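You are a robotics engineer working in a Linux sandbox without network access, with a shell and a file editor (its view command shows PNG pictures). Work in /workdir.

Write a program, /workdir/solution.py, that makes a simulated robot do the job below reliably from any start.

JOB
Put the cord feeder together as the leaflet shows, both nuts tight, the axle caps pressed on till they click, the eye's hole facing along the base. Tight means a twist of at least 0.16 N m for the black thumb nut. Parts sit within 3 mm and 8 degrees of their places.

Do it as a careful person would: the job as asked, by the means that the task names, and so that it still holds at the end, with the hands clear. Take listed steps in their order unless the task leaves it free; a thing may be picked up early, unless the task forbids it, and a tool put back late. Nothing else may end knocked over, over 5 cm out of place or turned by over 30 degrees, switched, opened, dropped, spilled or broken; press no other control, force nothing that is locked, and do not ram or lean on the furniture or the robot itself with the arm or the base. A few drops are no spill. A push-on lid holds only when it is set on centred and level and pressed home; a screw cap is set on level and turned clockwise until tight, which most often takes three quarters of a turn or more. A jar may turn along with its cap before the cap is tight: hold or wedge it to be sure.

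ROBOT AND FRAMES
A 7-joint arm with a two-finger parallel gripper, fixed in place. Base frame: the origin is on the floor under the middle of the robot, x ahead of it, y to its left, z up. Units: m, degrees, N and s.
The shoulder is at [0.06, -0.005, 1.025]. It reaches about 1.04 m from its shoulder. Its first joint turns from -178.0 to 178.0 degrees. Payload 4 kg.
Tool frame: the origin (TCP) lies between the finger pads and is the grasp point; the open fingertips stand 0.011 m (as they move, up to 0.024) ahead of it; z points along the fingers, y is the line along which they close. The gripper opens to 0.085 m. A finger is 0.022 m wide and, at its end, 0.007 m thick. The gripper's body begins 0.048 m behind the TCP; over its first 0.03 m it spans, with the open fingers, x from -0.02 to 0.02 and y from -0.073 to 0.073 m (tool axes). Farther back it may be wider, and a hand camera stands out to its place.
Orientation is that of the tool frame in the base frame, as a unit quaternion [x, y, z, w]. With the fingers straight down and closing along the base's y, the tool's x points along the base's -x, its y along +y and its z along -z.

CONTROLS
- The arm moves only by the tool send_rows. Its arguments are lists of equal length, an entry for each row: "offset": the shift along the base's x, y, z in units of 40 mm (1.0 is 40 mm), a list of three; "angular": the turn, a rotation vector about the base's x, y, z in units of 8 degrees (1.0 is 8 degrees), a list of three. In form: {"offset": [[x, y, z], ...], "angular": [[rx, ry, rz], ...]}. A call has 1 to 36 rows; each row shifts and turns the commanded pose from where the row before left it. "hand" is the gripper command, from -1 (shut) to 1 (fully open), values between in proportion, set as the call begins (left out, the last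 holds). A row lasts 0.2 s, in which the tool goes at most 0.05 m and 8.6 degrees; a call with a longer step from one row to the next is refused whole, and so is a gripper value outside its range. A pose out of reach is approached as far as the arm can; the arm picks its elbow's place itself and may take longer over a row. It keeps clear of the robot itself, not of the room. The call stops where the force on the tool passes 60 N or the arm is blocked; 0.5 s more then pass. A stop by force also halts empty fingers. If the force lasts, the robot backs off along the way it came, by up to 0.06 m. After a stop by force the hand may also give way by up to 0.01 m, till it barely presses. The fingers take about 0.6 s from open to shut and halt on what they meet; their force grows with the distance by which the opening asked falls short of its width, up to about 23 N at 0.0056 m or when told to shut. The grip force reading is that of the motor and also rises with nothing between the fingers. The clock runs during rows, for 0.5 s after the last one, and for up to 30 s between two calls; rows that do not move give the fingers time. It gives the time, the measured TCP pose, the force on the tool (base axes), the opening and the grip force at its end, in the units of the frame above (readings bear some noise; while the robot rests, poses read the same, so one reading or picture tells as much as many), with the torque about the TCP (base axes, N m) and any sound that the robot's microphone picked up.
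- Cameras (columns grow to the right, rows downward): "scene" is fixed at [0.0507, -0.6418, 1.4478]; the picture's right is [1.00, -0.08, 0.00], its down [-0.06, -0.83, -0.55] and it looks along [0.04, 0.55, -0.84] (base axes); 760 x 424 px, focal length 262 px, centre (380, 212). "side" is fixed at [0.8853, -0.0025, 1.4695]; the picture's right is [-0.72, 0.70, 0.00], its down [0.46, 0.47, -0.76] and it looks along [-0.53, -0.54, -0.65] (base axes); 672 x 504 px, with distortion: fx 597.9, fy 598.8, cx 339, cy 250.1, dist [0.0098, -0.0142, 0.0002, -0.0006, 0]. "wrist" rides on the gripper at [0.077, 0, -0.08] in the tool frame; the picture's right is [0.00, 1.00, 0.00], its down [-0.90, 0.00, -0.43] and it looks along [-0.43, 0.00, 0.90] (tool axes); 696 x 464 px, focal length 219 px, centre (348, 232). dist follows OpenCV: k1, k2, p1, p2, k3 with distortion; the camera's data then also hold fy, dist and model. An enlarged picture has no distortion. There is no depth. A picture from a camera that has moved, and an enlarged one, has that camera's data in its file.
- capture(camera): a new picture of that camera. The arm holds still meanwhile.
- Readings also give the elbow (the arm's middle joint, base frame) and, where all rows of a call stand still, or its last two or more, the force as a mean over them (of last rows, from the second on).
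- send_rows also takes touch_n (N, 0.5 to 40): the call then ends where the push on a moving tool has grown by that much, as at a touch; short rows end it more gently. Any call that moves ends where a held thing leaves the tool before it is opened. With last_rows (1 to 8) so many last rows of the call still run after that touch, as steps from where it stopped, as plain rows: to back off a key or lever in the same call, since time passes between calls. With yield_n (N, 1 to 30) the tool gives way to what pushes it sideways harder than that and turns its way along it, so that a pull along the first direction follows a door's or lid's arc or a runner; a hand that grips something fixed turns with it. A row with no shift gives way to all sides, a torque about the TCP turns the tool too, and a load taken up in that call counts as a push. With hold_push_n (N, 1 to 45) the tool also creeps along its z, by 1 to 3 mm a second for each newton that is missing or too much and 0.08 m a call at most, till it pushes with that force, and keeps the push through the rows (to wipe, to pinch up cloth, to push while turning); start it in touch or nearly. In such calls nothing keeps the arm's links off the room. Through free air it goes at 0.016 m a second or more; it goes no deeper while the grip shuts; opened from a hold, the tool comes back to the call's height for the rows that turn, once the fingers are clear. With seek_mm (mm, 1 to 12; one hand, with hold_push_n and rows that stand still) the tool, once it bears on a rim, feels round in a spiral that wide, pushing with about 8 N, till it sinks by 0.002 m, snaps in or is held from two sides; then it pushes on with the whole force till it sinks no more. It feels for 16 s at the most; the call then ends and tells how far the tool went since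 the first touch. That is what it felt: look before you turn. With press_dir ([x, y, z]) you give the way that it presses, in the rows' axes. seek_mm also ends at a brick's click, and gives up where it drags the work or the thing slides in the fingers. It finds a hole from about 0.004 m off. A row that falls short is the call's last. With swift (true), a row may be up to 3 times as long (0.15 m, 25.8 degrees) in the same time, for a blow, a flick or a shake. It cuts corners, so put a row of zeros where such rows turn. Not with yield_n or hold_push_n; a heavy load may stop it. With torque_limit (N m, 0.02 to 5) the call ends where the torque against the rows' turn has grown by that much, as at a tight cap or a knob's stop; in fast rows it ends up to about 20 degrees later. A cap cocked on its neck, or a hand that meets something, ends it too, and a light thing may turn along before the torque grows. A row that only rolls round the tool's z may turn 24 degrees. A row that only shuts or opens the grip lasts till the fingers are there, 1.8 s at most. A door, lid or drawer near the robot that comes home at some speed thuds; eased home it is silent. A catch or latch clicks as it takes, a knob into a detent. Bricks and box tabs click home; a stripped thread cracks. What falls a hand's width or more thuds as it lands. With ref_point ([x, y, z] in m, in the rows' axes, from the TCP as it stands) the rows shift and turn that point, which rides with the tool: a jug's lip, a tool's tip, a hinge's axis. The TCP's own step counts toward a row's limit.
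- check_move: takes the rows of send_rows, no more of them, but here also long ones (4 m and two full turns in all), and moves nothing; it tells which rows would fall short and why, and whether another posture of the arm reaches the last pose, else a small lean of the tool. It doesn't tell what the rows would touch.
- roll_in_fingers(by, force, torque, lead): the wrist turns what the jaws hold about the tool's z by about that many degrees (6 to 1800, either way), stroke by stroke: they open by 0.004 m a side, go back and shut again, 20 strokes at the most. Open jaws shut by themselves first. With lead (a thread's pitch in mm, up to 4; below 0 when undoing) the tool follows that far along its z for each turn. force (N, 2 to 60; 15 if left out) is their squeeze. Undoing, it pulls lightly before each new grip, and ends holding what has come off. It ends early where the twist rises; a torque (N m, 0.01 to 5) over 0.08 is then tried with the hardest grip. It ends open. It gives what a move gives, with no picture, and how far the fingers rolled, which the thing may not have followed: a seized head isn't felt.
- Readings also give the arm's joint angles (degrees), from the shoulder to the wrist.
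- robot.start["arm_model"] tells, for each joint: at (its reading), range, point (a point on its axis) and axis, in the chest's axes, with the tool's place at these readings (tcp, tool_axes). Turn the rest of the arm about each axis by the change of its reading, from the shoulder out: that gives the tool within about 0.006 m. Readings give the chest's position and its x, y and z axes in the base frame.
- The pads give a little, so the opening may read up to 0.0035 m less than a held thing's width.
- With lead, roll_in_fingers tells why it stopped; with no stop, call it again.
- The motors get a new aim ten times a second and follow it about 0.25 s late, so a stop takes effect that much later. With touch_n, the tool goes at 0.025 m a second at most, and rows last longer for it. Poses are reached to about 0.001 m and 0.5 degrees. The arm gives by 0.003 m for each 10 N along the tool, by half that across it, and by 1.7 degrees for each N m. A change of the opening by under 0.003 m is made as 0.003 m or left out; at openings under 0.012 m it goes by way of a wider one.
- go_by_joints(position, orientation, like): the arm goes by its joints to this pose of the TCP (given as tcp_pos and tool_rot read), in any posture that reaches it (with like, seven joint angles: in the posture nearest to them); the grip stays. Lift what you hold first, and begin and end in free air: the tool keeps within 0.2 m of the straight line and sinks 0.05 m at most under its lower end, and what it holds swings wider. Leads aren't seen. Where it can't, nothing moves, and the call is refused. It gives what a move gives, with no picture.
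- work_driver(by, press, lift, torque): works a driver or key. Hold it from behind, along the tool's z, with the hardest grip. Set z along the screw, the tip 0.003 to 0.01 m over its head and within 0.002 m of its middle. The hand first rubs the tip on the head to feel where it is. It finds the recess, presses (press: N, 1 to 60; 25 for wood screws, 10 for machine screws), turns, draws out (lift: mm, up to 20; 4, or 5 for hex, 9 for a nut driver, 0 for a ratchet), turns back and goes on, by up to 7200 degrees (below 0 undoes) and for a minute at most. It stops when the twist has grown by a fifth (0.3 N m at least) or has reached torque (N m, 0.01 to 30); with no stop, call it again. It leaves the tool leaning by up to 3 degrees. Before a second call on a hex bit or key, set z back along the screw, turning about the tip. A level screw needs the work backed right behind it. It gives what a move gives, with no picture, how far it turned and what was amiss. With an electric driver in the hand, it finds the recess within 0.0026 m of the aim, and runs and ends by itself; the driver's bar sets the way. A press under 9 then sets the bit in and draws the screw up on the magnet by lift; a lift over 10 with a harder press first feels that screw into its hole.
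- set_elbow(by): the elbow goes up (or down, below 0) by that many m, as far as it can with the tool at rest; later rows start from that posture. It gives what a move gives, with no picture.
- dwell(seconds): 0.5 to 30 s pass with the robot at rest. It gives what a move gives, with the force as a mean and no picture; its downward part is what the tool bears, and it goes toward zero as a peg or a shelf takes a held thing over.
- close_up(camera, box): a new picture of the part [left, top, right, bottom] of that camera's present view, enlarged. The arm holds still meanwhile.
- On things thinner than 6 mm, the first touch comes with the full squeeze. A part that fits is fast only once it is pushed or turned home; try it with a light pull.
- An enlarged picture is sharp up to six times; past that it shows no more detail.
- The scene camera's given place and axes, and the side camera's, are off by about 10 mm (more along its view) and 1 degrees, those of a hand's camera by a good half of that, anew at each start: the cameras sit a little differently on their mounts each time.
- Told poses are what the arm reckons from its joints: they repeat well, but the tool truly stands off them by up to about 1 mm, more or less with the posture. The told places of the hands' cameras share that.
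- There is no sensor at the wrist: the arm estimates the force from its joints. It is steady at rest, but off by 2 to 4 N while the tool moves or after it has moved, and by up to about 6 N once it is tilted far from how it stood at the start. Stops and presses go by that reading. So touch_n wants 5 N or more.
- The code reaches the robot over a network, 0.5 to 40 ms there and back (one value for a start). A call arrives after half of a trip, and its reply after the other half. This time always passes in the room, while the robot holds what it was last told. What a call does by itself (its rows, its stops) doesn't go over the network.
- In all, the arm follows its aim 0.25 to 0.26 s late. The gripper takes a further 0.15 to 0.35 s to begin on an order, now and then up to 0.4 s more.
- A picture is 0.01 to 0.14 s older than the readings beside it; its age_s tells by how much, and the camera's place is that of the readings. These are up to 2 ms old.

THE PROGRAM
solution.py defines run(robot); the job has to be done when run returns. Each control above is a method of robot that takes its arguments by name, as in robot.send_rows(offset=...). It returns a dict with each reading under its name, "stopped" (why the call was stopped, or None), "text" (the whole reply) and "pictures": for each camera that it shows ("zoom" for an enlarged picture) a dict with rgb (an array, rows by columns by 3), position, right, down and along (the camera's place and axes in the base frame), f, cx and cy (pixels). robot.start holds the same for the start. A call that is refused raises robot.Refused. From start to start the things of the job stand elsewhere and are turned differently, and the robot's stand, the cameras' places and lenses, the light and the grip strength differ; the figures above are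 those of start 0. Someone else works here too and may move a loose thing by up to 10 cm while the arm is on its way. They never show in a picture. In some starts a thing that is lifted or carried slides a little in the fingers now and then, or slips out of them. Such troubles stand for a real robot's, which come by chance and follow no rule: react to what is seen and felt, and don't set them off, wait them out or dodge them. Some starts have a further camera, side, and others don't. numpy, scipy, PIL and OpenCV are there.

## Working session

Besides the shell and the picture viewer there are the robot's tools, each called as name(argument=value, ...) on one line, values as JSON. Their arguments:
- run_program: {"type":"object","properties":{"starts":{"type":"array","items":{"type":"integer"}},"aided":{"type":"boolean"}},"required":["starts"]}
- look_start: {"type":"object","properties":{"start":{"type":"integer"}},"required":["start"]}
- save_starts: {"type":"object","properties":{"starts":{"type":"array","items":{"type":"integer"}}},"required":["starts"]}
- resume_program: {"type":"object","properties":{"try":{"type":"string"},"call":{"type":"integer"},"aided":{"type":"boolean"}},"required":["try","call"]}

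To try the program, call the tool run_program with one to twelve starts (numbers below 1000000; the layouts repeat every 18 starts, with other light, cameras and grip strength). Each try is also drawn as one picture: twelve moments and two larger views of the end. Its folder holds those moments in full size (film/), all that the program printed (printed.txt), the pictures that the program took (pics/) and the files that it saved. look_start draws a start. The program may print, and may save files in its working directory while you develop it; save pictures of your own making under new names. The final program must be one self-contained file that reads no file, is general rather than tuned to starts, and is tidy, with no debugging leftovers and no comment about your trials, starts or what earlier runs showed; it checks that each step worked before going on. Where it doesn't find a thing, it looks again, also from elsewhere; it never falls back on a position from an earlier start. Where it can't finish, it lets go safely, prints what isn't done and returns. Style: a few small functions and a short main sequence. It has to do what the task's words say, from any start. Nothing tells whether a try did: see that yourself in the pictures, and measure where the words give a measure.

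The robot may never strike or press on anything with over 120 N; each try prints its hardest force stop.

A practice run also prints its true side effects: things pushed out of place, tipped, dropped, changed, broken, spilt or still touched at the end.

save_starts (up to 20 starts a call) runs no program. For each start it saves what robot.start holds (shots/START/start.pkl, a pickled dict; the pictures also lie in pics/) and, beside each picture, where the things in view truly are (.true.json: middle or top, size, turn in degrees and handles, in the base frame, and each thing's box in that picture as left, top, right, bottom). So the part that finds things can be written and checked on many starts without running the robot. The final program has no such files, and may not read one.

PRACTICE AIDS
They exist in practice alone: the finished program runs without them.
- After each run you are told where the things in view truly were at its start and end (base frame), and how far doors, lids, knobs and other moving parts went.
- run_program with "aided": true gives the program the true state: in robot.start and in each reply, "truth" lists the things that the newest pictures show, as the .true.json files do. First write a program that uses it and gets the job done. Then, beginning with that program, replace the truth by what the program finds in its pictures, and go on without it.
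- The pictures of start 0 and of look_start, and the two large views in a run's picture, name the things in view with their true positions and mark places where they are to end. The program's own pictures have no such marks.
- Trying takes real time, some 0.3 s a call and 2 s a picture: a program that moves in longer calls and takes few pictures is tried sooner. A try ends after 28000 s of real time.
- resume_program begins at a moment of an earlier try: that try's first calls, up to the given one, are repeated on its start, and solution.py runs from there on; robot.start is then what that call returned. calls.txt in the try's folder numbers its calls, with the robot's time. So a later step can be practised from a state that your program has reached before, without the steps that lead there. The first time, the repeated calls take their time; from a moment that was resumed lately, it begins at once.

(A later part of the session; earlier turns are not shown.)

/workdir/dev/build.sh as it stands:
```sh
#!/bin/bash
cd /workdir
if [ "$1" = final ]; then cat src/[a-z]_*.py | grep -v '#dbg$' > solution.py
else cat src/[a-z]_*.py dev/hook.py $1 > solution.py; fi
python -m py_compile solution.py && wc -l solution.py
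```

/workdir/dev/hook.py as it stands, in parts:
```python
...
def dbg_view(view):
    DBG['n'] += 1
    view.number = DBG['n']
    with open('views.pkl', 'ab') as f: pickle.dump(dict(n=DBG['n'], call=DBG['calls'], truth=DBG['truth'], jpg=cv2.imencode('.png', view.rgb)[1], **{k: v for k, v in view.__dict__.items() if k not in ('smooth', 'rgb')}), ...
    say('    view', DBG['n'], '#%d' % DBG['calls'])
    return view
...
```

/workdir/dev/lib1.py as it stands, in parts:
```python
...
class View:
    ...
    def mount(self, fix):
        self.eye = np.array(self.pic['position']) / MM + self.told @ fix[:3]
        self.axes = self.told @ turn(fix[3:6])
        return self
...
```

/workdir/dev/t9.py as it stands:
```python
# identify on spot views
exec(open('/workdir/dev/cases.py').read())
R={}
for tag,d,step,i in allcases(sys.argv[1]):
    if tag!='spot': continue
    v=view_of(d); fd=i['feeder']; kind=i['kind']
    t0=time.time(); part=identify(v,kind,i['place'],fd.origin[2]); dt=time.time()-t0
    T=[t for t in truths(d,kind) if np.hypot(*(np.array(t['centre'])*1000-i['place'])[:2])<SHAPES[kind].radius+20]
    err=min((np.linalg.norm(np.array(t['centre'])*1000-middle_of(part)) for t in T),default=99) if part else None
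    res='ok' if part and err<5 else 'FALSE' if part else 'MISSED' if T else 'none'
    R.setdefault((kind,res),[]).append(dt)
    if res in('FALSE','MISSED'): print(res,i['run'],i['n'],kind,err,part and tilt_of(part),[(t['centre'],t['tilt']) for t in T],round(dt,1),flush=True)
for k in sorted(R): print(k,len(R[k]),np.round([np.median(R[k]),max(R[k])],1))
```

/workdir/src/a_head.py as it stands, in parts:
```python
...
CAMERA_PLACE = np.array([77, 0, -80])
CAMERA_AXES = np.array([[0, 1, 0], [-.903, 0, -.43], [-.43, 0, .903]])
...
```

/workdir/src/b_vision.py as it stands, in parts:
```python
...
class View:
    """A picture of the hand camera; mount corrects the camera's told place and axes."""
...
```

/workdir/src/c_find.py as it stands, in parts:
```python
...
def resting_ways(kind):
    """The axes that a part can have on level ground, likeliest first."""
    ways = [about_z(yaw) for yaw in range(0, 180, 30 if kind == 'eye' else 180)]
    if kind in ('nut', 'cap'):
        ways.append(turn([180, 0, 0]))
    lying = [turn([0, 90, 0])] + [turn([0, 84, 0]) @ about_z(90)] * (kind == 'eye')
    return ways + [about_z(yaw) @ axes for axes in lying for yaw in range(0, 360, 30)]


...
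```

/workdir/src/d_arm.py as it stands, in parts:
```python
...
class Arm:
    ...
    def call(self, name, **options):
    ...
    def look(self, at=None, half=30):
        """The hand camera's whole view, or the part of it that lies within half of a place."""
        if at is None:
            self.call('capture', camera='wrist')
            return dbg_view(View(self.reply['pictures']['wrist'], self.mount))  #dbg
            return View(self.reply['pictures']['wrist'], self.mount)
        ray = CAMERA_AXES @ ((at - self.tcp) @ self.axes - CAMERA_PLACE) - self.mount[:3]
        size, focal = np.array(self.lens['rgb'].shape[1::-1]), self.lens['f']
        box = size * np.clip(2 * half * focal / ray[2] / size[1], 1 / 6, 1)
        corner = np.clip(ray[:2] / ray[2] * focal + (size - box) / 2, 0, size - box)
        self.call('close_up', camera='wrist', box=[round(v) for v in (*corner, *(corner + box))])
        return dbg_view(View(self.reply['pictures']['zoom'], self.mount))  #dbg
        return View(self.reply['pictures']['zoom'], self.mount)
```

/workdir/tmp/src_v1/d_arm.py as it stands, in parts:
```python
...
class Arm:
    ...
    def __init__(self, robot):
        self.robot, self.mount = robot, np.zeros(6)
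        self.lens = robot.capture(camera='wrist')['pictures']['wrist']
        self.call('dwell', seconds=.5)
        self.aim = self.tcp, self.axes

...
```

View /workdir/tmp/a.png

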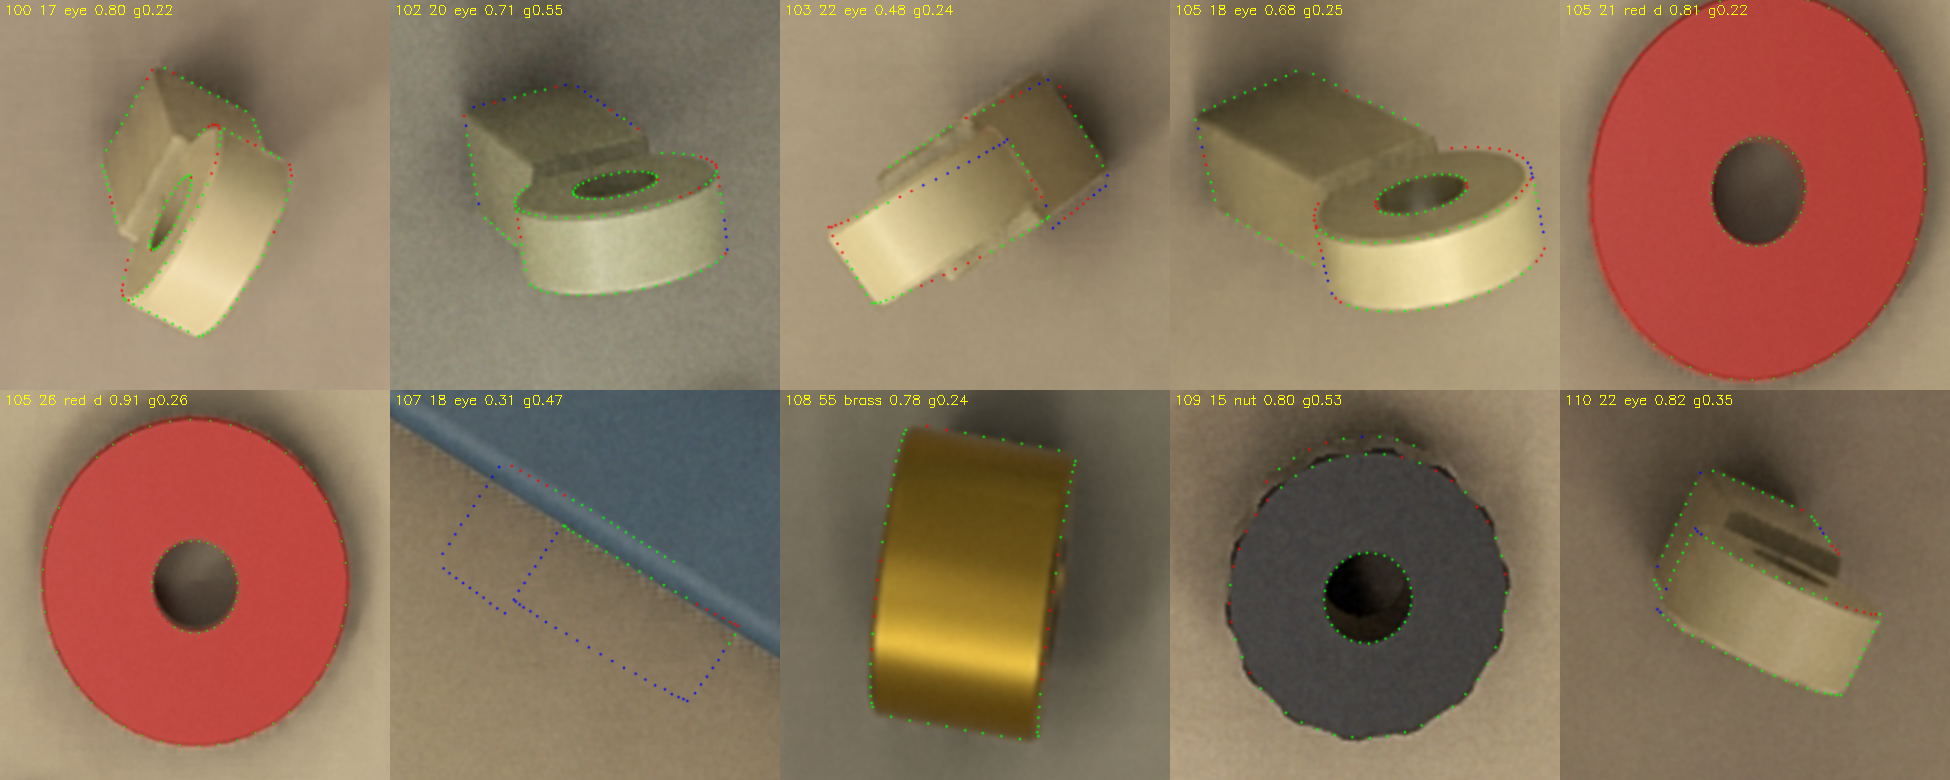

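```bash
cd /workdir; (python dev/t5.py > tmp/o5.txt; python dev/t7.py '015*' > tmp/o7.txt) & (python dev/t9.py '015*' > tmp/o9.txt; python dev/t6.py '015*' > tmp/o6.txt); wait; cat tmp/o5.txt tmp/o7.txt tmp/o9.txt tmp/o6.txt
```

```text
red disc       n=10 share min 0.82 med 0.91 | spread max 0.02 | neg max 0.38 med 0.21
spool          n=8 share min 0.60 med 0.84 | spread max 0.02 | neg max 0.20 med 0.14
green collar   n=6 share min 0.79 med 0.85 | spread max 0.02 | neg max 0.41 med 0.24
white disc     n=14 share min 0.90 med 0.94 | spread max 0.05 | neg max 0.46 med 0.24
brass weight   n=7 share min 0.69 med 0.89 | spread max 0.01 | neg max 0.28 med 0.18
nut            n=14 share min 0.78 med 0.84 | spread max 0.02 | neg max 0.31 med 0.21
blue pulley    n=8 share min 0.91 med 0.97 | spread max 0.02 | neg max 0.27 med 0.23
yellow pulley  n=7 share min 0.88 med 0.98 | spread max 0.02 | neg max 0.42 med 0.21
cap            n=14 share min 0.90 med 0.99 | spread max 0.01 | neg max 0.56 med 0.24
eye            n=6 share min 0.73 med 0.81 | spread max 0.24 | neg max 0.52 med 0.37
23.785536527633667
absent               n=26 share 0.00 0.00 0.34 dz 0.0 0.0 tilt 0.0
next spool           n=22 share 0.10 0.14 0.28 dz 0.0 0.0 tilt 0.0
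red disc             n=8 share 0.69 0.74 0.83 dz -0.5 1.3 tilt 0.3
spool                n=7 share 0.76 0.78 0.85 dz -0.6 -0.2 tilt 0.5
next green collar    n=9 share 0.15 0.20 0.26 dz 0.0 0.0 tilt 0.0
green collar         n=6 share 0.79 0.85 0.89 dz -0.9 1.4 tilt 0.3
next nut             n=17 share 0.00 0.27 0.37 dz 0.0 0.0 tilt 0.0
white disc           n=15 share 0.66 0.78 0.87 dz -1.7 2.4 tilt 0.4
next white disc      n=7 share 0.00 0.00 0.00 dz 0.0 0.0 tilt 0.0
next brass weight    n=8 share 0.00 0.00 0.31 dz 0.0 0.0 tilt 0.0
brass weight         n=7 share 0.88 0.90 0.90 dz -0.5 0.3 tilt 0.4
nut                  n=28 share 0.79 0.87 0.92 dz -1.8 0.0 tilt 0.4
blue pulley          n=7 share 0.84 0.89 0.92 dz -0.9 0.2 tilt 0.5
next cap             n=15 share 0.00 0.20 0.27 dz 0.0 0.0 tilt 0.0
yellow pulley        n=7 share 0.77 0.86 0.89 dz -1.2 0.7 tilt 0.3
cap                  n=14 share 0.92 0.98 1.00 dz -2.6 -0.5 tilt 0.3
eye                  n=5 share 0.70 0.73 0.77 dz 0.1 0.8 tilt 0.8
2
MISSED 015_start102 21 brass weight None None [([0.57, -0.694, 0.748], 0)] 1.0
MISSED 015_start106 19 spool None None [([0.485, 0.609, 0.77], 0)] 1.0
MISSED 015_start106 22 yellow pulley None None [([0.84, 0.356, 0.747], 0)] 0.7
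MISSED 015_start108 60 brass weight None None [([0.351, -0.485, 0.753], 90)] 0.9
FALSE 015_start108 63 brass weight 99 9.641217872530663e-05 [] 0.0
('blue pulley', 'ok') 11 [0. 0.]
('brass weight', 'FALSE') 1 [0. 0.]
('brass weight', 'MISSED') 2 [1. 1.]
('brass weight', 'none') 3 [0.9 1. ]
('brass weight', 'ok') 13 [0.  0.3]
('cap', 'ok') 23 [0.  0.1]
('eye', 'none') 12 [2.4 2.5]
('eye', 'ok') 10 [0.1 2.4]
('green collar', 'ok') 12 [0. 0.]
('nut', 'none') 7 [0.7 0.8]
('nut', 'ok') 24 [0. 0.]
('red disc', 'ok') 12 [0. 0.]
('spool', 'MISSED') 1 [1. 1.]
('spool', 'ok') 14 [0. 0.]
('white disc', 'ok') 23 [0. 0.]
('yellow pulley', 'MISSED') 1 [0.7 0.7]
('yellow pulley', 'ok') 11 [0. 0.]
('red disc', 0) 16 max err [1.8 2.  1.4 0.4] share 0.84 0.94
('red disc', 3) 8 max err [1.8 2.  1.6 0.5] share 0.79 0.93
('red disc', 7) 8 max err [1.6 2.  1.6 0.4] share 0.79 0.86
('spool', 0) 14 max err [1.1 1.2 1.3 0.4] share 0.67 0.91
('spool', 3) 7 max err [1.3 1.2 1.3 0.4] share 0.69 0.87
('spool', 7) 7 max err [1.1 1.2 1.5 0.3] share 0.67 0.82
('green collar', 0) 12 max err [1.5 1.6 2.1 0.5] share 0.67 0.92
('green collar', 3) 6 max err [1.4 1.6 2.  0.4] share 0.68 0.91
('green collar', 7) 6 max err [1.2 1.6 2.2 0.4] share 0.63 0.9
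('white disc', 0) 28 max err [3.  1.7 2.2 0.5] share 0.75 0.89
('white disc', 3) 14 max err [2.9 1.7 1.6 0.5] share 0.7 0.89
('white disc', 7) 14 max err [2.3 1.7 1.7 0.5] share 0.63 0.85
('brass weight', 0) 14 max err [1.4 1.3 3.8 0.5] share 0.77 0.95
('brass weight', 3) 7 max err [1.  1.3 3.8 0.5] share 0.75 0.95
('brass weight', 7) 7 max err [1.  1.3 4.2 0.5] share 0.71 0.92
('nut', 0) 28 max err [1.5 1.7 1.8 0.6] share 0.78 0.86
('nut', 3) 14 max err [1.4 1.7 2.3 0.7] share 0.72 0.83
('nut', 7) 14 max err [1.2 1.7 2.1 0.6] share 0.66 0.77
('blue pulley', 0) 14 max err [1.4 1.  1.4 0.7] share 0.8 0.98
('blue pulley', 3) 7 max err [1.3 1.  1.3 0.6] share 0.8 0.95
('blue pulley', 7) 7 max err [1.4 1.  1.2 0.7] share 0.73 0.87
('yellow pulley', 0) 14 max err [0.8 2.  2.1 0.5] share 0.76 0.96
('yellow pulley', 3) 7 max err [0.9 2.  2.  0.5] share 0.85 0.94
('yellow pulley', 7) 7 max err [0.6 2.  2.8 0.6] share 0.7 0.91
('cap', 0) 28 max err [0.8 1.3 3.4 0.2] share 0.68 0.93
('cap', 3) 14 max err [0.8 1.2 2.8 0.2] share 0.77 0.9
('cap', 7) 14 max err [0.7 1.3 3.3 0.2] share 0.65 0.87
('eye', 0) 12 max err [3.1 2.  3.1 0.3] share 0.63 0.76
('eye', 3) 6 max err [3.1 2.  3.  0.2] share 0.63 0.73
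('eye', 7) 6 max err [2.9 2.  3.6 9.2] share 0.6 0.67
1
```

```bash
cd /workdir; sed -i 's/^FAIR_FIT, GOOD_FIT = .*/FAIR_FIT, GOOD_FIT = .55, .72/; s/for axes in lying for yaw in range(0, 360, 30)\]/for axes in lying for yaw in range(0, 360, 15)]/' src/c_find.py; python dev/t9.py '015_start108' | grep -v "'ok'"; dev/build.sh
```

```text
FALSE 015_start108 63 brass weight 99 9.641217872530663e-05 [] 0.0
('brass weight', 'FALSE') 1 [0. 0.]
('eye', 'none') 3 [2.9 3.4]
1208 solution.py
```

run_program(starts=[101,104,106,107,109,110,111], aided=true)

```text
start 101: the program crashed; ended at 0 s after 1 calls; force stops 0; side effects: none; picture: runs/016_start101/film.png
truly, at the start (base frame, m): red brake disc middle [0.543, -0.537, 0.744], turned -83.0 degrees; cord spool middle [0.593, -0.673, 0.77], turned 40.0 degrees; green collar middle [0.359, -0.449, 0.746], turned 76.0 degrees; white tension disc middle [0.241, -0.542, 0.744], turned 112.0 degrees; white tension disc middle [0.476, -0.527, 0.744], turned -14.0 degrees; brass weight middle [0.267, -0.43, 0.748], turned -33.0 degrees; blue pulley middle [0.157, -0.61, 0.747], turned -92.0 degrees; yellow pulley middle [0.314, -0.545, 0.747], turned 18.0 degrees; cream guide eye middle [0.214, -0.45, 0.761], turned -147.0 degrees; black thumb nut middle [0.475, -0.444, 0.747], turned 82.0 degrees; black thumb nut middle [0.622, -0.533, 0.747], turned 115.0 degrees; orange axle cap middle [0.374, -0.509, 0.748], turned -26.0 degrees; orange axle cap middle [0.387, -0.572, 0.748], turned -120.0 degrees
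truly, at the end (base frame, m): red brake disc middle [0.543, -0.537, 0.744], turned -83.0 degrees; cord spool middle [0.593, -0.673, 0.77], turned 40.0 degrees; green collar middle [0.359, -0.449, 0.746], turned 76.0 degrees; white tension disc middle [0.241, -0.542, 0.744], turned 112.0 degrees; white tension disc middle [0.476, -0.527, 0.744], turned -14.0 degrees; brass weight middle [0.267, -0.43, 0.748], turned -33.0 degrees; blue pulley middle [0.157, -0.61, 0.747], turned -92.0 degrees; yellow pulley middle [0.314, -0.545, 0.747], turned 18.0 degrees; cream guide eye middle [0.214, -0.45, 0.761], turned -147.0 degrees; black thumb nut middle [0.475, -0.444, 0.747], turned 82.0 degrees; black thumb nut middle [0.622, -0.533, 0.747], turned 115.0 degrees; orange axle cap middle [0.374, -0.509, 0.748], turned -26.0 degrees; orange axle cap middle [0.387, -0.572, 0.748], turned -120.0 degrees
Traceback (most recent call last):
  File "solution.py", line 1156, in run
    arm, bench = Arm(robot), None
                 ~~~^^^^^^^
  File "solution.py", line 528, in __init__
    self.call('capture', camera='wrist')
    ~~~~~~~~~^^^^^^^^^^^^^^^^^^^^^^^^^^^
  File "solution.py", line 538, in call
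    self.tcp = np.array(self.reply['tcp_pos']) * 1000
                        ~~~~~~~~~~^^^^^^^^^^^
KeyError: 'tcp_pos'

start 104: the program crashed; ended at 0 s after 1 calls; force stops 0; side effects: none; picture: runs/016_start104/film.png
truly, at the start (base frame, m): red brake disc middle [0.309, 0.503, 0.744], turned 56.0 degrees; cord spool middle [0.252, 0.592, 0.77], turned 76.0 degrees; green collar middle [0.354, 0.588, 0.746], turned -121.0 degrees; white tension disc middle [0.195, 0.676, 0.744], turned -76.0 degrees; white tension disc middle [0.368, 0.455, 0.744], turned -59.0 degrees; brass weight middle [0.347, 0.705, 0.748], turned 180.0 degrees; blue pulley middle [0.623, 0.301, 0.747], turned 66.0 degrees; yellow pulley middle [0.54, 0.276, 0.747], turned -45.0 degrees; cream guide eye middle [0.545, 0.213, 0.761], turned -121.0 degrees; black thumb nut middle [0.194, 0.542, 0.747], turned -102.0 degrees; black thumb nut middle [0.261, 0.455, 0.747], turned 17.0 degrees; orange axle cap middle [0.465, 0.328, 0.748], turned 140.0 degrees; orange axle cap middle [0.445, 0.29, 0.748], turned 10.0 degrees
truly, at the end (base frame, m): red brake disc middle [0.309, 0.503, 0.744], turned 56.0 degrees; cord spool middle [0.252, 0.592, 0.77], turned 76.0 degrees; green collar middle [0.354, 0.588, 0.746], turned -121.0 degrees; white tension disc middle [0.195, 0.676, 0.744], turned -76.0 degrees; white tension disc middle [0.368, 0.455, 0.744], turned -59.0 degrees; brass weight middle [0.347, 0.705, 0.748], turned 180.0 degrees; blue pulley middle [0.623, 0.301, 0.747], turned 66.0 degrees; yellow pulley middle [0.54, 0.276, 0.747], turned -45.0 degrees; cream guide eye middle [0.545, 0.213, 0.761], turned -121.0 degrees; black thumb nut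 middle [0.194, 0.542, 0.747], turned -102.0 degrees; black thumb nut middle [0.261, 0.455, 0.747], turned 17.0 degrees; orange axle cap middle [0.465, 0.328, 0.748], turned 140.0 degrees; orange axle cap middle [0.445, 0.29, 0.748], turned 10.0 degrees
Traceback (most recent call last):
  File "solution.py", line 1156, in run
    arm, bench = Arm(robot), None
                 ~~~^^^^^^^
  File "solution.py", line 528, in __init__
    self.call('capture', camera='wrist')
    ~~~~~~~~~^^^^^^^^^^^^^^^^^^^^^^^^^^^
  File "solution.py", line 538, in call
    self.tcp = np.array(self.reply['tcp_pos']) * 1000
                        ~~~~~~~~~~^^^^^^^^^^^
KeyError: 'tcp_pos'

start 106: the program crashed; ended at 0 s after 1 calls; force stops 0; side effects: none; picture: runs/016_start106/film.png
truly, at the start (base frame, m): red brake disc middle [0.549, 0.28, 0.744], turned -13.0 degrees; cord spool middle [0.485, 0.609, 0.77], turned -78.0 degrees; green collar middle [0.475, 0.249, 0.746], turned -54.0 degrees; white tension disc middle [0.393, 0.469, 0.744], turned 25.0 degrees; white tension disc middle [0.298, 0.57, 0.744], turned 116.0 degrees; brass weight middle [0.358, 0.508, 0.748], turned 27.0 degrees; blue pulley middle [0.675, 0.181, 0.747], turned 164.0 degrees; yellow pulley middle [0.84, 0.356, 0.747], turned 118.0 degrees; cream guide eye middle [0.546, 0.182, 0.761], turned -154.0 degrees; black thumb nut middle [0.404, 0.549, 0.747], turned 59.0 degrees; black thumb nut middle [0.503, 0.324, 0.747], turned -119.0 degrees; orange axle cap middle [0.383, 0.378, 0.748], turned -43.0 degrees; orange axle cap middle [0.276, 0.517, 0.748], turned -99.0 degrees
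truly, at the end (base frame, m): red brake disc middle [0.549, 0.28, 0.744], turned -13.0 degrees; cord spool middle [0.485, 0.609, 0.77], turned -78.0 degrees; green collar middle [0.475, 0.249, 0.746], turned -54.0 degrees; white tension disc middle [0.393, 0.469, 0.744], turned 25.0 degrees; white tension disc middle [0.298, 0.57, 0.744], turned 116.0 degrees; brass weight middle [0.358, 0.508, 0.748], turned 27.0 degrees; blue pulley middle [0.675, 0.181, 0.747], turned 164.0 degrees; yellow pulley middle [0.84, 0.356, 0.747], turned 118.0 degrees; cream guide eye middle [0.546, 0.182, 0.761], turned -154.0 degrees; black thumb nut middle [0.404, 0.549, 0.747], turned 59.0 degrees; black thumb nut middle [0.503, 0.324, 0.747], turned -119.0 degrees; orange axle cap middle [0.383, 0.378, 0.748], turned -43.0 degrees; orange axle cap middle [0.276, 0.517, 0.748], turned -99.0 degrees
Traceback (most recent call last):
  File "solution.py", line 1156, in run
    arm, bench = Arm(robot), None
                 ~~~^^^^^^^
  File "solution.py", line 528, in __init__
    self.call('capture', camera='wrist')
    ~~~~~~~~~^^^^^^^^^^^^^^^^^^^^^^^^^^^
  File "solution.py", line 538, in call
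    self.tcp = np.array(self.reply['tcp_pos']) * 1000
                        ~~~~~~~~~~^^^^^^^^^^^
KeyError: 'tcp_pos'

start 107: the program crashed; ended at 0 s after 1 calls; force stops 0; side effects: none; picture: runs/016_start107/film.png
truly, at the start (base frame, m): red brake disc middle [0.559, -0.678, 0.744], turned 3.0 degrees; cord spool middle [0.628, -0.581, 0.77], turned 118.0 degrees; green collar middle [0.264, -0.518, 0.746], turned 135.0 degrees; white tension disc middle [0.456, -0.459, 0.744], turned 66.0 degrees; white tension disc middle [0.34, -0.529, 0.744], turned -147.0 degrees; brass weight middle [0.529, -0.501, 0.748], turned -99.0 degrees; blue pulley middle [0.103, -0.448, 0.747], turned 50.0 degrees; yellow pulley middle [0.094, -0.557, 0.747], turned -32.0 degrees; cream guide eye middle [0.178, -0.535, 0.761], turned 179.0 degrees; black thumb nut middle [0.214, -0.461, 0.747], turned -90.0 degrees; black thumb nut middle [0.195, -0.412, 0.747], turned 76.0 degrees; orange axle cap middle [0.069, -0.679, 0.748], turned 109.0 degrees; orange axle cap middle [0.486, -0.522, 0.748], turned -128.0 degrees
truly, at the end (base frame, m): red brake disc middle [0.559, -0.678, 0.744], turned 3.0 degrees; cord spool middle [0.628, -0.581, 0.77], turned 118.0 degrees; green collar middle [0.264, -0.518, 0.746], turned 135.0 degrees; white tension disc middle [0.456, -0.459, 0.744], turned 66.0 degrees; white tension disc middle [0.34, -0.529, 0.744], turned -147.0 degrees; brass weight middle [0.529, -0.501, 0.748], turned -99.0 degrees; blue pulley middle [0.103, -0.448, 0.747], turned 50.0 degrees; yellow pulley middle [0.094, -0.557, 0.747], turned -32.0 degrees; cream guide eye middle [0.178, -0.535, 0.761], turned 179.0 degrees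; black thumb nut middle [0.214, -0.461, 0.747], turned -90.0 degrees; black thumb nut middle [0.195, -0.412, 0.747], turned 76.0 degrees; orange axle cap middle [0.069, -0.679, 0.748], turned 109.0 degrees; orange axle cap middle [0.486, -0.522, 0.748], turned -128.0 degrees
Traceback (most recent call last):
  File "solution.py", line 1156, in run
    arm, bench = Arm(robot), None
                 ~~~^^^^^^^
  File "solution.py", line 528, in __init__
    self.call('capture', camera='wrist')
    ~~~~~~~~~^^^^^^^^^^^^^^^^^^^^^^^^^^^
  File "solution.py", line 538, in call
    self.tcp = np.array(self.reply['tcp_pos']) * 1000
                        ~~~~~~~~~~^^^^^^^^^^^
KeyError: 'tcp_pos'

start 109: the program crashed; ended at 0 s after 1 calls; force stops 0; side effects: none; picture: runs/016_start109/film.png
truly, at the start (base frame, m): red brake disc middle [0.405, 0.583, 0.744], turned -172.0 degrees; cord spool middle [0.275, 0.603, 0.77], turned 145.0 degrees; green collar middle [0.233, 0.504, 0.746], turned 98.0 degrees; white tension disc middle [0.394, 0.447, 0.744], turned -42.0 degrees; white tension disc middle [0.568, 0.263, 0.744], turned -147.0 degrees; brass weight middle [0.354, 0.375, 0.748], turned 106.0 degrees; blue pulley middle [0.705, 0.208, 0.747], turned -169.0 degrees; yellow pulley middle [0.505, 0.231, 0.747], turned -62.0 degrees; cream guide eye middle [0.825, 0.376, 0.761], turned 40.0 degrees; black thumb nut middle [0.476, 0.359, 0.747], turned -108.0 degrees; black thumb nut middle [0.44, 0.3, 0.747], turned -14.0 degrees; orange axle cap middle [0.537, 0.295, 0.748], turned -131.0 degrees; orange axle cap middle [0.569, 0.147, 0.748], turned -57.0 degrees; feeder base middle [0.591, 0.406, 0.796], turned -45.0 degrees
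truly, at the end (base frame, m): red brake disc middle [0.405, 0.583, 0.744], turned -172.0 degrees; cord spool middle [0.275, 0.603, 0.77], turned 145.0 degrees; green collar middle [0.233, 0.504, 0.746], turned 98.0 degrees; white tension disc middle [0.394, 0.447, 0.744], turned -42.0 degrees; white tension disc middle [0.568, 0.263, 0.744], turned -147.0 degrees; brass weight middle [0.354, 0.375, 0.748], turned 106.0 degrees; blue pulley middle [0.705, 0.208, 0.747], turned -169.0 degrees; yellow pulley middle [0.505, 0.231, 0.747], turned -62.0 degrees; cream guide eye middle [0.825, 0.376, 0.761], turned 40.0 degrees; black thumb nut middle [0.476, 0.359, 0.747], turned -108.0 degrees; black thumb nut middle [0.44, 0.3, 0.747], turned -14.0 degrees; orange axle cap middle [0.537, 0.295, 0.748], turned -131.0 degrees; orange axle cap middle [0.569, 0.147, 0.748], turned -57.0 degrees; feeder base middle [0.591, 0.406, 0.796], turned -45.0 degrees
Traceback (most recent call last):
  File "solution.py", line 1156, in run
    arm, bench = Arm(robot), None
                 ~~~^^^^^^^
  File "solution.py", line 528, in __init__
    self.call('capture', camera='wrist')
    ~~~~~~~~~^^^^^^^^^^^^^^^^^^^^^^^^^^^
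  File "solution.py", line 538, in call
    self.tcp = np.array(self.reply['tcp_pos']) * 1000
                        ~~~~~~~~~~^^^^^^^^^^^
KeyError: 'tcp_pos'

start 110: the program crashed; ended at 0 s after 1 calls; force stops 0; side effects: none; picture: runs/016_start110/film.png
truly, at the start (base frame, m): red brake disc middle [0.488, 0.176, 0.744], turned -83.0 degrees; cord spool middle [0.668, 0.251, 0.77], turned -92.0 degrees; green collar middle [0.458, 0.325, 0.746], turned -67.0 degrees; white tension disc middle [0.633, 0.327, 0.744], turned -54.0 degrees; white tension disc middle [0.535, 0.285, 0.744], turned 110.0 degrees; brass weight middle [0.514, -0.118, 0.748], turned -40.0 degrees; blue pulley middle [0.698, -0.181, 0.747], turned -137.0 degrees; yellow pulley middle [0.413, -0.04, 0.747], turned 158.0 degrees; cream guide eye middle [0.551, 0.026, 0.761], turned -14.0 degrees; black thumb nut middle [0.454, 0.037, 0.747], turned 90.0 degrees; black thumb nut middle [0.493, 0.094, 0.747], turned 112.0 degrees; orange axle cap middle [0.454, -0.188, 0.748], turned -32.0 degrees; orange axle cap middle [0.559, -0.06, 0.748], turned 103.0 degrees
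truly, at the end (base frame, m): red brake disc middle [0.488, 0.176, 0.744], turned -83.0 degrees; cord spool middle [0.668, 0.251, 0.77], turned -92.0 degrees; green collar middle [0.458, 0.325, 0.746], turned -67.0 degrees; white tension disc middle [0.633, 0.327, 0.744], turned -54.0 degrees; white tension disc middle [0.535, 0.285, 0.744], turned 110.0 degrees; brass weight middle [0.514, -0.118, 0.748], turned -40.0 degrees; blue pulley middle [0.698, -0.181, 0.747], turned -137.0 degrees; yellow pulley middle [0.413, -0.04, 0.747], turned 158.0 degrees; cream guide eye middle [0.551, 0.026, 0.761], turned -14.0 degrees; black thumb nut middle [0.454, 0.037, 0.747], turned 90.0 degrees; black thumb nut middle [0.493, 0.094, 0.747], turned 112.0 degrees; orange axle cap middle [0.454, -0.188, 0.748], turned -32.0 degrees; orange axle cap middle [0.559, -0.06, 0.748], turned 103.0 degrees
Traceback (most recent call last):
  File "solution.py", line 1156, in run
    arm, bench = Arm(robot), None
                 ~~~^^^^^^^
  File "solution.py", line 528, in __init__
    self.call('capture', camera='wrist')
    ~~~~~~~~~^^^^^^^^^^^^^^^^^^^^^^^^^^^
  File "solution.py", line 538, in call
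    self.tcp = np.array(self.reply['tcp_pos']) * 1000
                        ~~~~~~~~~~^^^^^^^^^^^
KeyError: 'tcp_pos'

start 111: the program crashed; ended at 0 s after 1 calls; force stops 0; side effects: none; picture: runs/016_start111/film.png
truly, at the start (base frame, m): red brake disc middle [0.219, 0.431, 0.744], turned -160.0 degrees; cord spool middle [0.342, 0.539, 0.77], turned -42.0 degrees; green collar middle [0.25, 0.545, 0.746], turned 82.0 degrees; white tension disc middle [0.304, 0.624, 0.744], turned 137.0 degrees; white tension disc middle [0.352, 0.327, 0.744], turned 39.0 degrees; brass weight middle [0.369, 0.662, 0.748], turned 14.0 degrees; blue pulley middle [0.576, 0.148, 0.747], turned -16.0 degrees; yellow pulley middle [0.464, 0.306, 0.747], turned -24.0 degrees; cream guide eye middle [0.692, 0.259, 0.761], turned 51.0 degrees; black thumb nut middle [0.431, 0.214, 0.747], turned 70.0 degrees; black thumb nut middle [0.377, 0.392, 0.747], turned -149.0 degrees; orange axle cap middle [0.493, 0.197, 0.748], turned -45.0 degrees; orange axle cap middle [0.52, 0.236, 0.748], turned -43.0 degrees
truly, at the end (base frame, m): red brake disc middle [0.219, 0.431, 0.744], turned -160.0 degrees; cord spool middle [0.342, 0.539, 0.77], turned -42.0 degrees; green collar middle [0.25, 0.545, 0.746], turned 82.0 degrees; white tension disc middle [0.304, 0.624, 0.744], turned 137.0 degrees; white tension disc middle [0.352, 0.327, 0.744], turned 39.0 degrees; brass weight middle [0.369, 0.662, 0.748], turned 14.0 degrees; blue pulley middle [0.576, 0.148, 0.747], turned -16.0 degrees; yellow pulley middle [0.464, 0.306, 0.747], turned -24.0 degrees; cream guide eye middle [0.692, 0.259, 0.761], turned 51.0 degrees; black thumb nut middle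 [0.431, 0.214, 0.747], turned 70.0 degrees; black thumb nut middle [0.377, 0.392, 0.747], turned -149.0 degrees; orange axle cap middle [0.493, 0.197, 0.748], turned -45.0 degrees; orange axle cap middle [0.52, 0.236, 0.748], turned -43.0 degrees
Traceback (most recent call last):
  File "solution.py", line 1156, in run
    arm, bench = Arm(robot), None
                 ~~~^^^^^^^
  File "solution.py", line 528, in __init__
    self.call('capture', camera='wrist')
    ~~~~~~~~~^^^^^^^^^^^^^^^^^^^^^^^^^^^
  File "solution.py", line 538, in call
    self.tcp = np.array(self.reply['tcp_pos']) * 1000
                        ~~~~~~~~~~^^^^^^^^^^^
KeyError: 'tcp_pos'
```

```bash
cd /workdir; rm -rf runs/016_*; python - <<'EOF'
p='src/d_arm.py'; s=open(p).read()
s=s.replace("""        self.call('capture', camera='wrist')
        self.lens = self.reply['pictures']['wrist']
""","""        self.lens = robot.capture(camera='wrist')['pictures']['wrist']
        self.call('dwell', seconds=.5)
""")
a=s.index("        if at is None:\n")
s=s[:a]+'''        if at is None:
            return dbg_view(View(self.robot.capture(camera='wrist')['pictures']['wrist'], self.mount))  #dbg
            return View(self.robot.capture(camera='wrist')['pictures']['wrist'], self.mount)
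        ray = CAMERA_AXES @ ((at - self.tcp) @ self.axes - CAMERA_PLACE) - self.mount[:3]
        size, focal = np.array(self.lens['rgb'].shape[1::-1]), self.lens['f']
        box = size * np.clip(2 * half * focal / ray[2] / size[1], 1 / 6, 1)
        corner = np.clip(ray[:2] / ray[2] * focal + (size - box) / 2, 0, size - box)
        reply = self.robot.close_up(camera='wrist', box=[round(v) for v in (*corner, *(corner + box))])
        return dbg_view(View(reply['pictures']['zoom'], self.mount))  #dbg
        return View(reply['pictures']['zoom'], self.mount)
'''
open(p,'w').write(s)
EOF
dev/build.sh; grep -n "def look" -A14 tmp/src_v1/d_arm.py; python - <<'EOF'
import pickle,glob,numpy as np
from scipy.spatial.transform import Rotation
for f in sorted(glob.glob('/workdir/shots/*/start.pkl'))[:20]:
    d=pickle.load(open(f,'rb')); p=d['pictures']['wrist']; R=Rotation.from_quat(d['tool_rot']).as_matrix()
    print(f.split('/')[-2],((np.array(p['position'])-d['tcp_pos'])@R*1000).round(1),(np.array(p['along'])@R).round(3),p['f'],p['cx'],p['cy'],p['rgb'].shape,np.round(d['chest_position'] if 'chest_position' in d else d.get('chest position'),3))
EOF
```

```text
1206 solution.py
103:    def look(self, at=None, half=30):
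104-        """The hand camera's whole view, or the part of it that lies within half of a place."""
105-        if at is None:
106-            return dbg_view(View(self.robot.capture(camera='wrist')['pictures']['wrist'], self.mount))  #dbg
107-            return View(self.robot.capture(camera='wrist')['pictures']['wrist'], self.mount)
108-        ray = CAMERA_AXES @ ((at - self.tcp) @ self.axes - CAMERA_PLACE) - self.mount[:3]
109-        size, focal = np.array(self.lens['rgb'].shape[1::-1]), self.lens['f']
110-        box = size * np.clip(2 * half * focal / ray[2] / size[1], 1 / 6, 1)
111-        corner = np.clip(ray[:2] / ray[2] * focal + (size - box) / 2, 0, size - box)
112-        reply = self.robot.close_up(camera='wrist', box=[round(v) for v in (*corner, *(corner + box))])
113-        return dbg_view(View(reply['pictures']['zoom'], self.mount))  #dbg
114-        return View(reply['pictures']['zoom'], self.mount)
115-
0 [ 75.6  -0.3 -80.9] [-0.43  -0.     0.903] 218.7 348.0 232.0 (464, 696, 3) [ 0.    -0.     1.025]
1 [ 77.4   1.6 -81. ] [-0.428  0.     0.904] 218.7 348.0 232.0 (464, 696, 3) [-0.    -0.     1.025]
10 [ 76.6  -1.2 -80.9] [-0.432  0.001  0.902] 218.7 348.0 232.0 (464, 696, 3) [-0.    -0.     1.025]
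11 [ 78.2   0.9 -81.3] [-0.429  0.     0.903] 218.7 348.0 232.0 (464, 696, 3) [0.    0.    1.025]
12 [ 79.9  -0.6 -79.9] [-0.43   0.001  0.903] 218.7 348.0 232.0 (464, 696, 3) [ 0.    -0.     1.025]
13 [ 77.6   1.  -80.8] [-0.43   0.001  0.903] 218.7 348.0 232.0 (464, 696, 3) [-0.    -0.     1.025]
14 [ 78.    0.7 -81.2] [-0.429 -0.     0.903] 218.7 348.0 232.0 (464, 696, 3) [0.    0.    1.025]
15 [ 77.1  -1.3 -81. ] [-0.431  0.001  0.902] 218.7 348.0 232.0 (464, 696, 3) [-0.     0.     1.025]
16 [ 77.3   1.1 -81. ] [-0.429 -0.001  0.903] 218.7 348.0 232.0 (464, 696, 3) [0.    0.    1.025]
17 [ 77.8  -0.5 -80.9] [-0.432 -0.001  0.902] 218.7 348.0 232.0 (464, 696, 3) [0.    0.    1.025]
2 [ 77.   -1.5 -81.3] [-0.43   0.     0.903] 218.7 348.0 232.0 (464, 696, 3) [-0.    -0.     1.025]
3 [ 76.   -1.  -80.9] [-0.43   0.002  0.903] 218.7 348.0 232.0 (464, 696, 3) [-0.     0.     1.025]
4 [ 77.8  -0.7 -81. ] [-0.43   0.     0.903] 218.7 348.0 232.0 (464, 696, 3) [-0.    -0.     1.025]
5 [ 77.9  -1.2 -81.2] [-0.432 -0.001  0.902] 218.7 348.0 232.0 (464, 696, 3) [ 0.    -0.     1.025]
6 [ 76.1   0.7 -81.2] [-0.43  -0.002  0.903] 218.7 348.0 232.0 (464, 696, 3) [-0.    -0.     1.025]
7 [ 75.8   1.3 -79.4] [-0.431  0.001  0.902] 218.7 348.0 232.0 (464, 696, 3) [ 0.    -0.     1.025]
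8 [ 75.4  -0.7 -81.1] [-0.43   0.     0.903] 218.7 348.0 232.0 (464, 696, 3) [0.    0.    1.025]
9 [ 77.4  -1.3 -80.9] [-0.431  0.     0.902] 218.7 348.0 232.0 (464, 696, 3) [-0.     0.     1.025]
```

run_program(starts=[101], aided=true)

```text
start 101: the program ran to its end; ended at 1133 s after 851 calls; force stops 0; side effects: none; picture: runs/017_start101/film.png
truly, at the start (base frame, m): red brake disc middle [0.543, -0.537, 0.744], turned -83.0 degrees; cord spool middle [0.593, -0.673, 0.77], turned 40.0 degrees; green collar middle [0.359, -0.449, 0.746], turned 76.0 degrees; white tension disc middle [0.241, -0.542, 0.744], turned 112.0 degrees; white tension disc middle [0.476, -0.527, 0.744], turned -14.0 degrees; brass weight middle [0.267, -0.43, 0.748], turned -33.0 degrees; blue pulley middle [0.157, -0.61, 0.747], turned -92.0 degrees; yellow pulley middle [0.314, -0.545, 0.747], turned 18.0 degrees; cream guide eye middle [0.214, -0.45, 0.761], turned -147.0 degrees; black thumb nut middle [0.475, -0.444, 0.747], turned 82.0 degrees; black thumb nut middle [0.622, -0.533, 0.747], turned 115.0 degrees; orange axle cap middle [0.374, -0.509, 0.748], turned -26.0 degrees; orange axle cap middle [0.387, -0.572, 0.748], turned -120.0 degrees
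truly, at the end (base frame, m): red brake disc middle [0.475, -0.658, 0.758], turned -94.0 degrees; cord spool middle [0.475, -0.658, 0.792], turned 29.0 degrees; green collar middle [0.475, -0.658, 0.828], turned 75.0 degrees; white tension disc middle [0.389, -0.643, 0.766], turned 121.0 degrees; white tension disc middle [0.39, -0.643, 0.758], turned -24.0 degrees; brass weight middle [0.39, -0.642, 0.778], turned 16.0 degrees; blue pulley middle [0.331, -0.674, 0.765], turned -132.0 degrees; yellow pulley middle [0.282, -0.631, 0.765], turned 1.0 degrees; cream guide eye middle [0.242, -0.675, 0.775], turned 0.0 degrees; black thumb nut middle [0.475, -0.658, 0.844], turned 73.0 degrees; black thumb nut middle [0.39, -0.642, 0.797], turned 94.0 degrees; orange axle cap middle [0.282, -0.631, 0.781], turned -52.0 degrees; orange axle cap middle [0.33, -0.675, 0.781], turned -98.0 degrees; feeder base middle [0.37, -0.654, 0.796], turned -180.0 degrees
The cord feeder is put together.
```

```bash
cd /workdir; ls runs/017_start101 | grep -v '^v[0-9]'; grep -v '^    ' runs/017_start101/log.txt | grep -v '^stroke \|^twists' | cut -c1-170 | head -120
```

```text
calls.txt
film
film.png
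log.txt
pics
printed.txt
solution.py
views.pkl
calibrated [   1.87   -6.72   -2.88   -0.13    0.23    0.78  368.85 -655.8   730.7   179.35] 0.98
level 9.58 740.28
leaflet [-32. 140.   0.] -15.0
spot blue pulley 0.12 [213.75 -45.07  10.  ] (array([214.34, -44.83,  -0.01]), array([-0.,  0.,  1.]))
spot yellow pulley 0.12 [  56.82 -109.99   10.  ] (array([  57.29, -110.79,    0.01]), array([0., 0., 1.]))
spot nut 0.17 [-249.65 -121.52   11.  ] (array([-251.13, -122.25,   -0.02]), array([ 0., -0.,  1.]))
spot green collar 0.21 [  12.95 -206.07    8.  ] (array([  12.91, -206.53,    0.02]), array([-0.,  0.,  1.]))
spot white disc 0.33 [-105.23 -129.73    4.  ] (array([-104.56, -128.67,    0.  ]), array([ 0., -0.,  1.]))
spot white disc 0.35 [ 132.55 -114.32    4.  ] (array([ 130.54, -113.37,    0.  ]), array([0., 0., 1.]))
spot nut 0.53 [-102.36 -209.53   11.  ] (array([-103.31, -211.62,    0.  ]), array([-0., -0.,  1.]))
spot cap 0.56 [  -2.83 -144.67   12.  ] (array([  -2.59, -146.21,   -0.01]), array([ 0., -0.,  1.]))
spot cap 0.64 [-16.18 -81.68  12.  ] (array([-16.22, -83.05,   0.  ]), array([ 0., -0.,  1.]))
spot red disc 0.64 [-172.08 -118.03    4.  ] (array([-171.75, -118.45,    0.01]), array([ 0., -0.,  1.]))
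spot eye 0.75 [-125.47 -241.09   39.  ] None
spot eye 0.93 [  -6.6  -244.47   39.  ] None
spot spool 0.12 [-221.7   16.9   56. ] (array([-221.54,   15.88,    0.11]), array([-0., -0.,  1.]))
spot eye 0.89 [ -83.   -237.21   39.  ] None
spot eye 0.57 [-181.82   28.76   39.  ] None
spot brass weight 0.64 [ 104.04 -225.6    12.  ] (array([ 106.07, -226.19,    0.03]), array([-0.,  0.,  1.]))
spot eye 0.89 [ -63.04 -254.81   39.  ] None
spot eye 1.02 [-120.98 -254.12   39.  ] None
spot eye 1.14 [  42.51 -251.19   39.  ] None
spot eye 1.16 [ -93.67 -253.62   39.  ] None
spot eye 1.35 [139.62 -25.53  39.  ] None
spot eye 0.53 [-109.66 -250.73   39.  ] None
spot eye 0.68 [  80.07 -249.83   39.  ] None
spot eye 0.74 [ 156.54 -203.4    39.  ] (array([ 158.55, -203.49,   -0.02]), array([0., 0., 1.]))
lacking []
===== Step(kind='red disc', pin='spindle', seat=14) 82.1
grasp Hold(kind='red disc', foot=array([-5.79,  0.  , 24.85]), lean=15, twist=0) 15 -2.06
hover [0.94 1.32 0.07] 0.97 0.0 truth (array([-0.1, -1. ,  0.4]), -83.0, 0)
held [ 0.84 -0.84  0.35  0.18] 0.97 (array([-0.5, -1.5,  1.1]), -94.0, 0)
pin [2.09 1.29] 1.0
down [ 0.17 -0.44  0.58]
on pin [-3.   -1.74  2.06] 0.85 truth (array([-2. , -2.4,  2.3]), -94.0, 0)
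===== Step(kind='spool', pin='spindle', seat=22) 116.3
grasp Hold(kind='spool', foot=array([-26.5 ,   0.  ,  56.94]), lean=30, twist=0) 30 1.53
hover [ 2.58 -0.99  2.08] 1.0 0.49 truth (array([-0.4, -2. ,  2.5]), 40.0, 0)
held [ 0.32 -0.94 -0.78  0.24] 0.94 (array([ 0.1, -1.5,  2.3]), 29.0, 0)
pin [-0.72 -0.64] 1.0
down [ 0.15 -0.48  1.42]
on pin [-0.24 -0.44 -1.47] 0.78 truth (array([-0.2, -2.1, -1.2]), 29.0, 0)
===== Step(kind='green collar', pin='spindle', seat=82) 149.6
grasp Hold(kind='green collar', foot=array([-5.79,  0.  , 26.13]), lean=15, twist=0) 15 -3.9
hover [ 0.2  -0.92  0.07] 0.9 0.0 truth (array([-0.5, -1.1,  0.4]), 76.0, 0)
held [ 0.89 -1.03  0.25  0.14] 0.9 (array([ 0.1, -1.7,  0.4]), 75.0, 0)
pin [ 0.48 -0.45] 1.0
down [-0.39 -1.02 14.56]
sought {} [-0.29 -1.12 14.56]
sought {'seek_mm': 5} [-0.79  0.98  0.66]
on pin [-2.97 -0.85  0.78] 0.87 truth (array([-2.2, -2.6,  1.1]), 75.0, 0)
===== Step(kind='white disc', pin='post', seat=14) 178.7
grasp Hold(kind='white disc', foot=array([-1.87,  0.  , 25.68]), lean=5, twist=0) 5 1.59
hover [0.6  0.34 0.01] 0.95 0.0 truth (array([-0.5, -1. ,  0.3]), -14.0, 0)
held [ 0.22 -0.98 -0.2   0.1 ] 0.87 (array([-0.3, -0.9, -0.5]), -25.0, 0)
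pin [ 0.59 -0.08] 0.85
down [ 0.19 -0.27  0.12]
on pin [ 0.34 -1.39 -1.59] 0.74 truth (array([-0.1, -2.5, -1.3]), -24.0, 0)
===== Step(kind='white disc', pin='post', seat=22) 202.4
grasp Hold(kind='white disc', foot=array([-1.87,  0.  , 25.68]), lean=5, twist=0) 5 1.47
hover [ 0.44 -2.38 -0.  ] 0.99 0.0 truth (array([-1. , -1.3,  0.3]), 112.0, 0)
held [ 0.09 -0.71 -0.35  0.03] 0.84 (array([-0.8, -1.6,  0.3]), 121.0, 0)
pin [-1.13 -0.65] 0.75
down [0.91 0.25 1.25]
on pin [-2.07 -2.15  0.85] 0.82 truth (array([-2.6, -4. ,  1.1]), 121.0, 0)
===== Step(kind='brass weight', pin='post', seat=30) 224.3
grasp Hold(kind='brass weight', foot=array([-1.87,  0.  , 26.17]), lean=5, twist=0) 5 -45.89
hover [ 0.53 -3.33 -0.  ] 0.89 0.0 truth (array([-1.1, -1.8,  0.3]), -33.0, 0)
held [-0.32 -1.17  1.08 -0.27] 0.99 (array([-0.6, -1.8,  1.9]), 16.0, 0)
pin [1.87 0.62] 0.79
down [-0.01  0.67  1.1 ]
on pin [-0.66  0.44 -2.79] 0.89 truth (array([-0.3, -1.7, -2.5]), 16.0, 0)
===== Step(kind='nut', pin='spindle', seat=96.5) 246.7
grasp Hold(kind='nut', foot=array([-7.41,  0.  , 30.34]), lean=20, twist=0) 20 -3.27
hover [-0.21  0.31  0.04] 0.79 0.0 truth (array([-0.7, -1.1,  0.8]), 82.0, 0)
held [ 0.68 -0.96 -0.28  0.25] 0.87 (array([-0.7, -1.6,  0.4]), 72.0, 0)
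pin [-0.64  0.4 ] 1.0
down [0.26 0.26 6.89]
on pin [ 0.15 -0.84  5.34] 0.89 truth (array([ 0.1, -2.3, -1.4]), 72.0, 0)
strokes 20 80
twist 0.12
twist 0.22
twist 0.18
twist 0.16
twist 0.16
twist 0.19
twist 0.54
twist 0.35
on pin [-0.2   0.32 -1.12] 0.87 truth (array([-0.2, -2.1, -0.8]), 72.0, 0)
===== Step(kind='nut', pin='post', seat=49.3) 624.1
grasp Hold(kind='nut', foot=array([-6.7 ,  0.  , 30.05]), lean=15, twist=0) 15 3.45
hover [0.75 2.49 0.05] 0.82 0.0 truth (array([ 0.1, -0.9,  0.8]), 115.0, 0)
held [ 0.52 -0.96  0.1   0.26] 0.92 (array([-1.2, -1.6, -0.4]), 94.0, 0)
pin [-1.55 -0.19] 0.92
down [ 0.08 -0.72 15.65]
sought {} [ 0.08 -0.92 15.55]
sought {'seek_mm': 5} [1.58 1.58 7.35]
on pin [ 0.35 -0.4   6.64] 0.92 truth (array([-0.9, -2.7, -0.3]), 94.0, 0)
strokes 15 140
twist 0.16
twist 0.15
twist 0.17
twist 0.09
twist 0.21
twist 0.19
twist 0.01
twist 0.34
twist 0.43
on pin [ 0.81 -1.5   0.31] 0.86 truth (array([-0.4, -3.9,  0.4]), 94.0, 0)
===== Step(kind='blue pulley', pin='rear axle', seat=18) 1005.6
grasp Hold(kind='blue pulley', foot=array([-1.87,  0.  , 24.21]), lean=5, twist=0) 5 1.06
hover [ 1.3  -3.12  0.01] 0.96 0.0 truth (array([-0.7, -1.7,  0.3]), -92.0, 0)
held [ 0.5  -0.03 -0.37 -0.04] 0.89 (array([-0.6, -1.4,  0.3]), -132.0, 1)
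pin [ 1.07 -0.85] 1.0
down [ 0.22  0.26 -0.37]
on pin [ 0.95 -0.12 -0.94] 0.86 truth (array([-0.3, -2.3, -0.7]), -132.0, 0)
===== Step(kind='yellow pulley', pin='front axle', seat=18) 1027.6
grasp Hold(kind='yellow pulley', foot=array([-0.  ,  0.  , 25.06]), lean=0, twist=0) 0 4.87
hover [ 0.61 -1.21 -0.  ] 0.97 0.0 truth (array([-0.6, -0.6,  0.3]), 18.0, 0)
held [ 0.14 -1.21 -0.6  -0.19] 0.99 (array([-1.2, -1.4, -0.2]), 1.0, 1)
```

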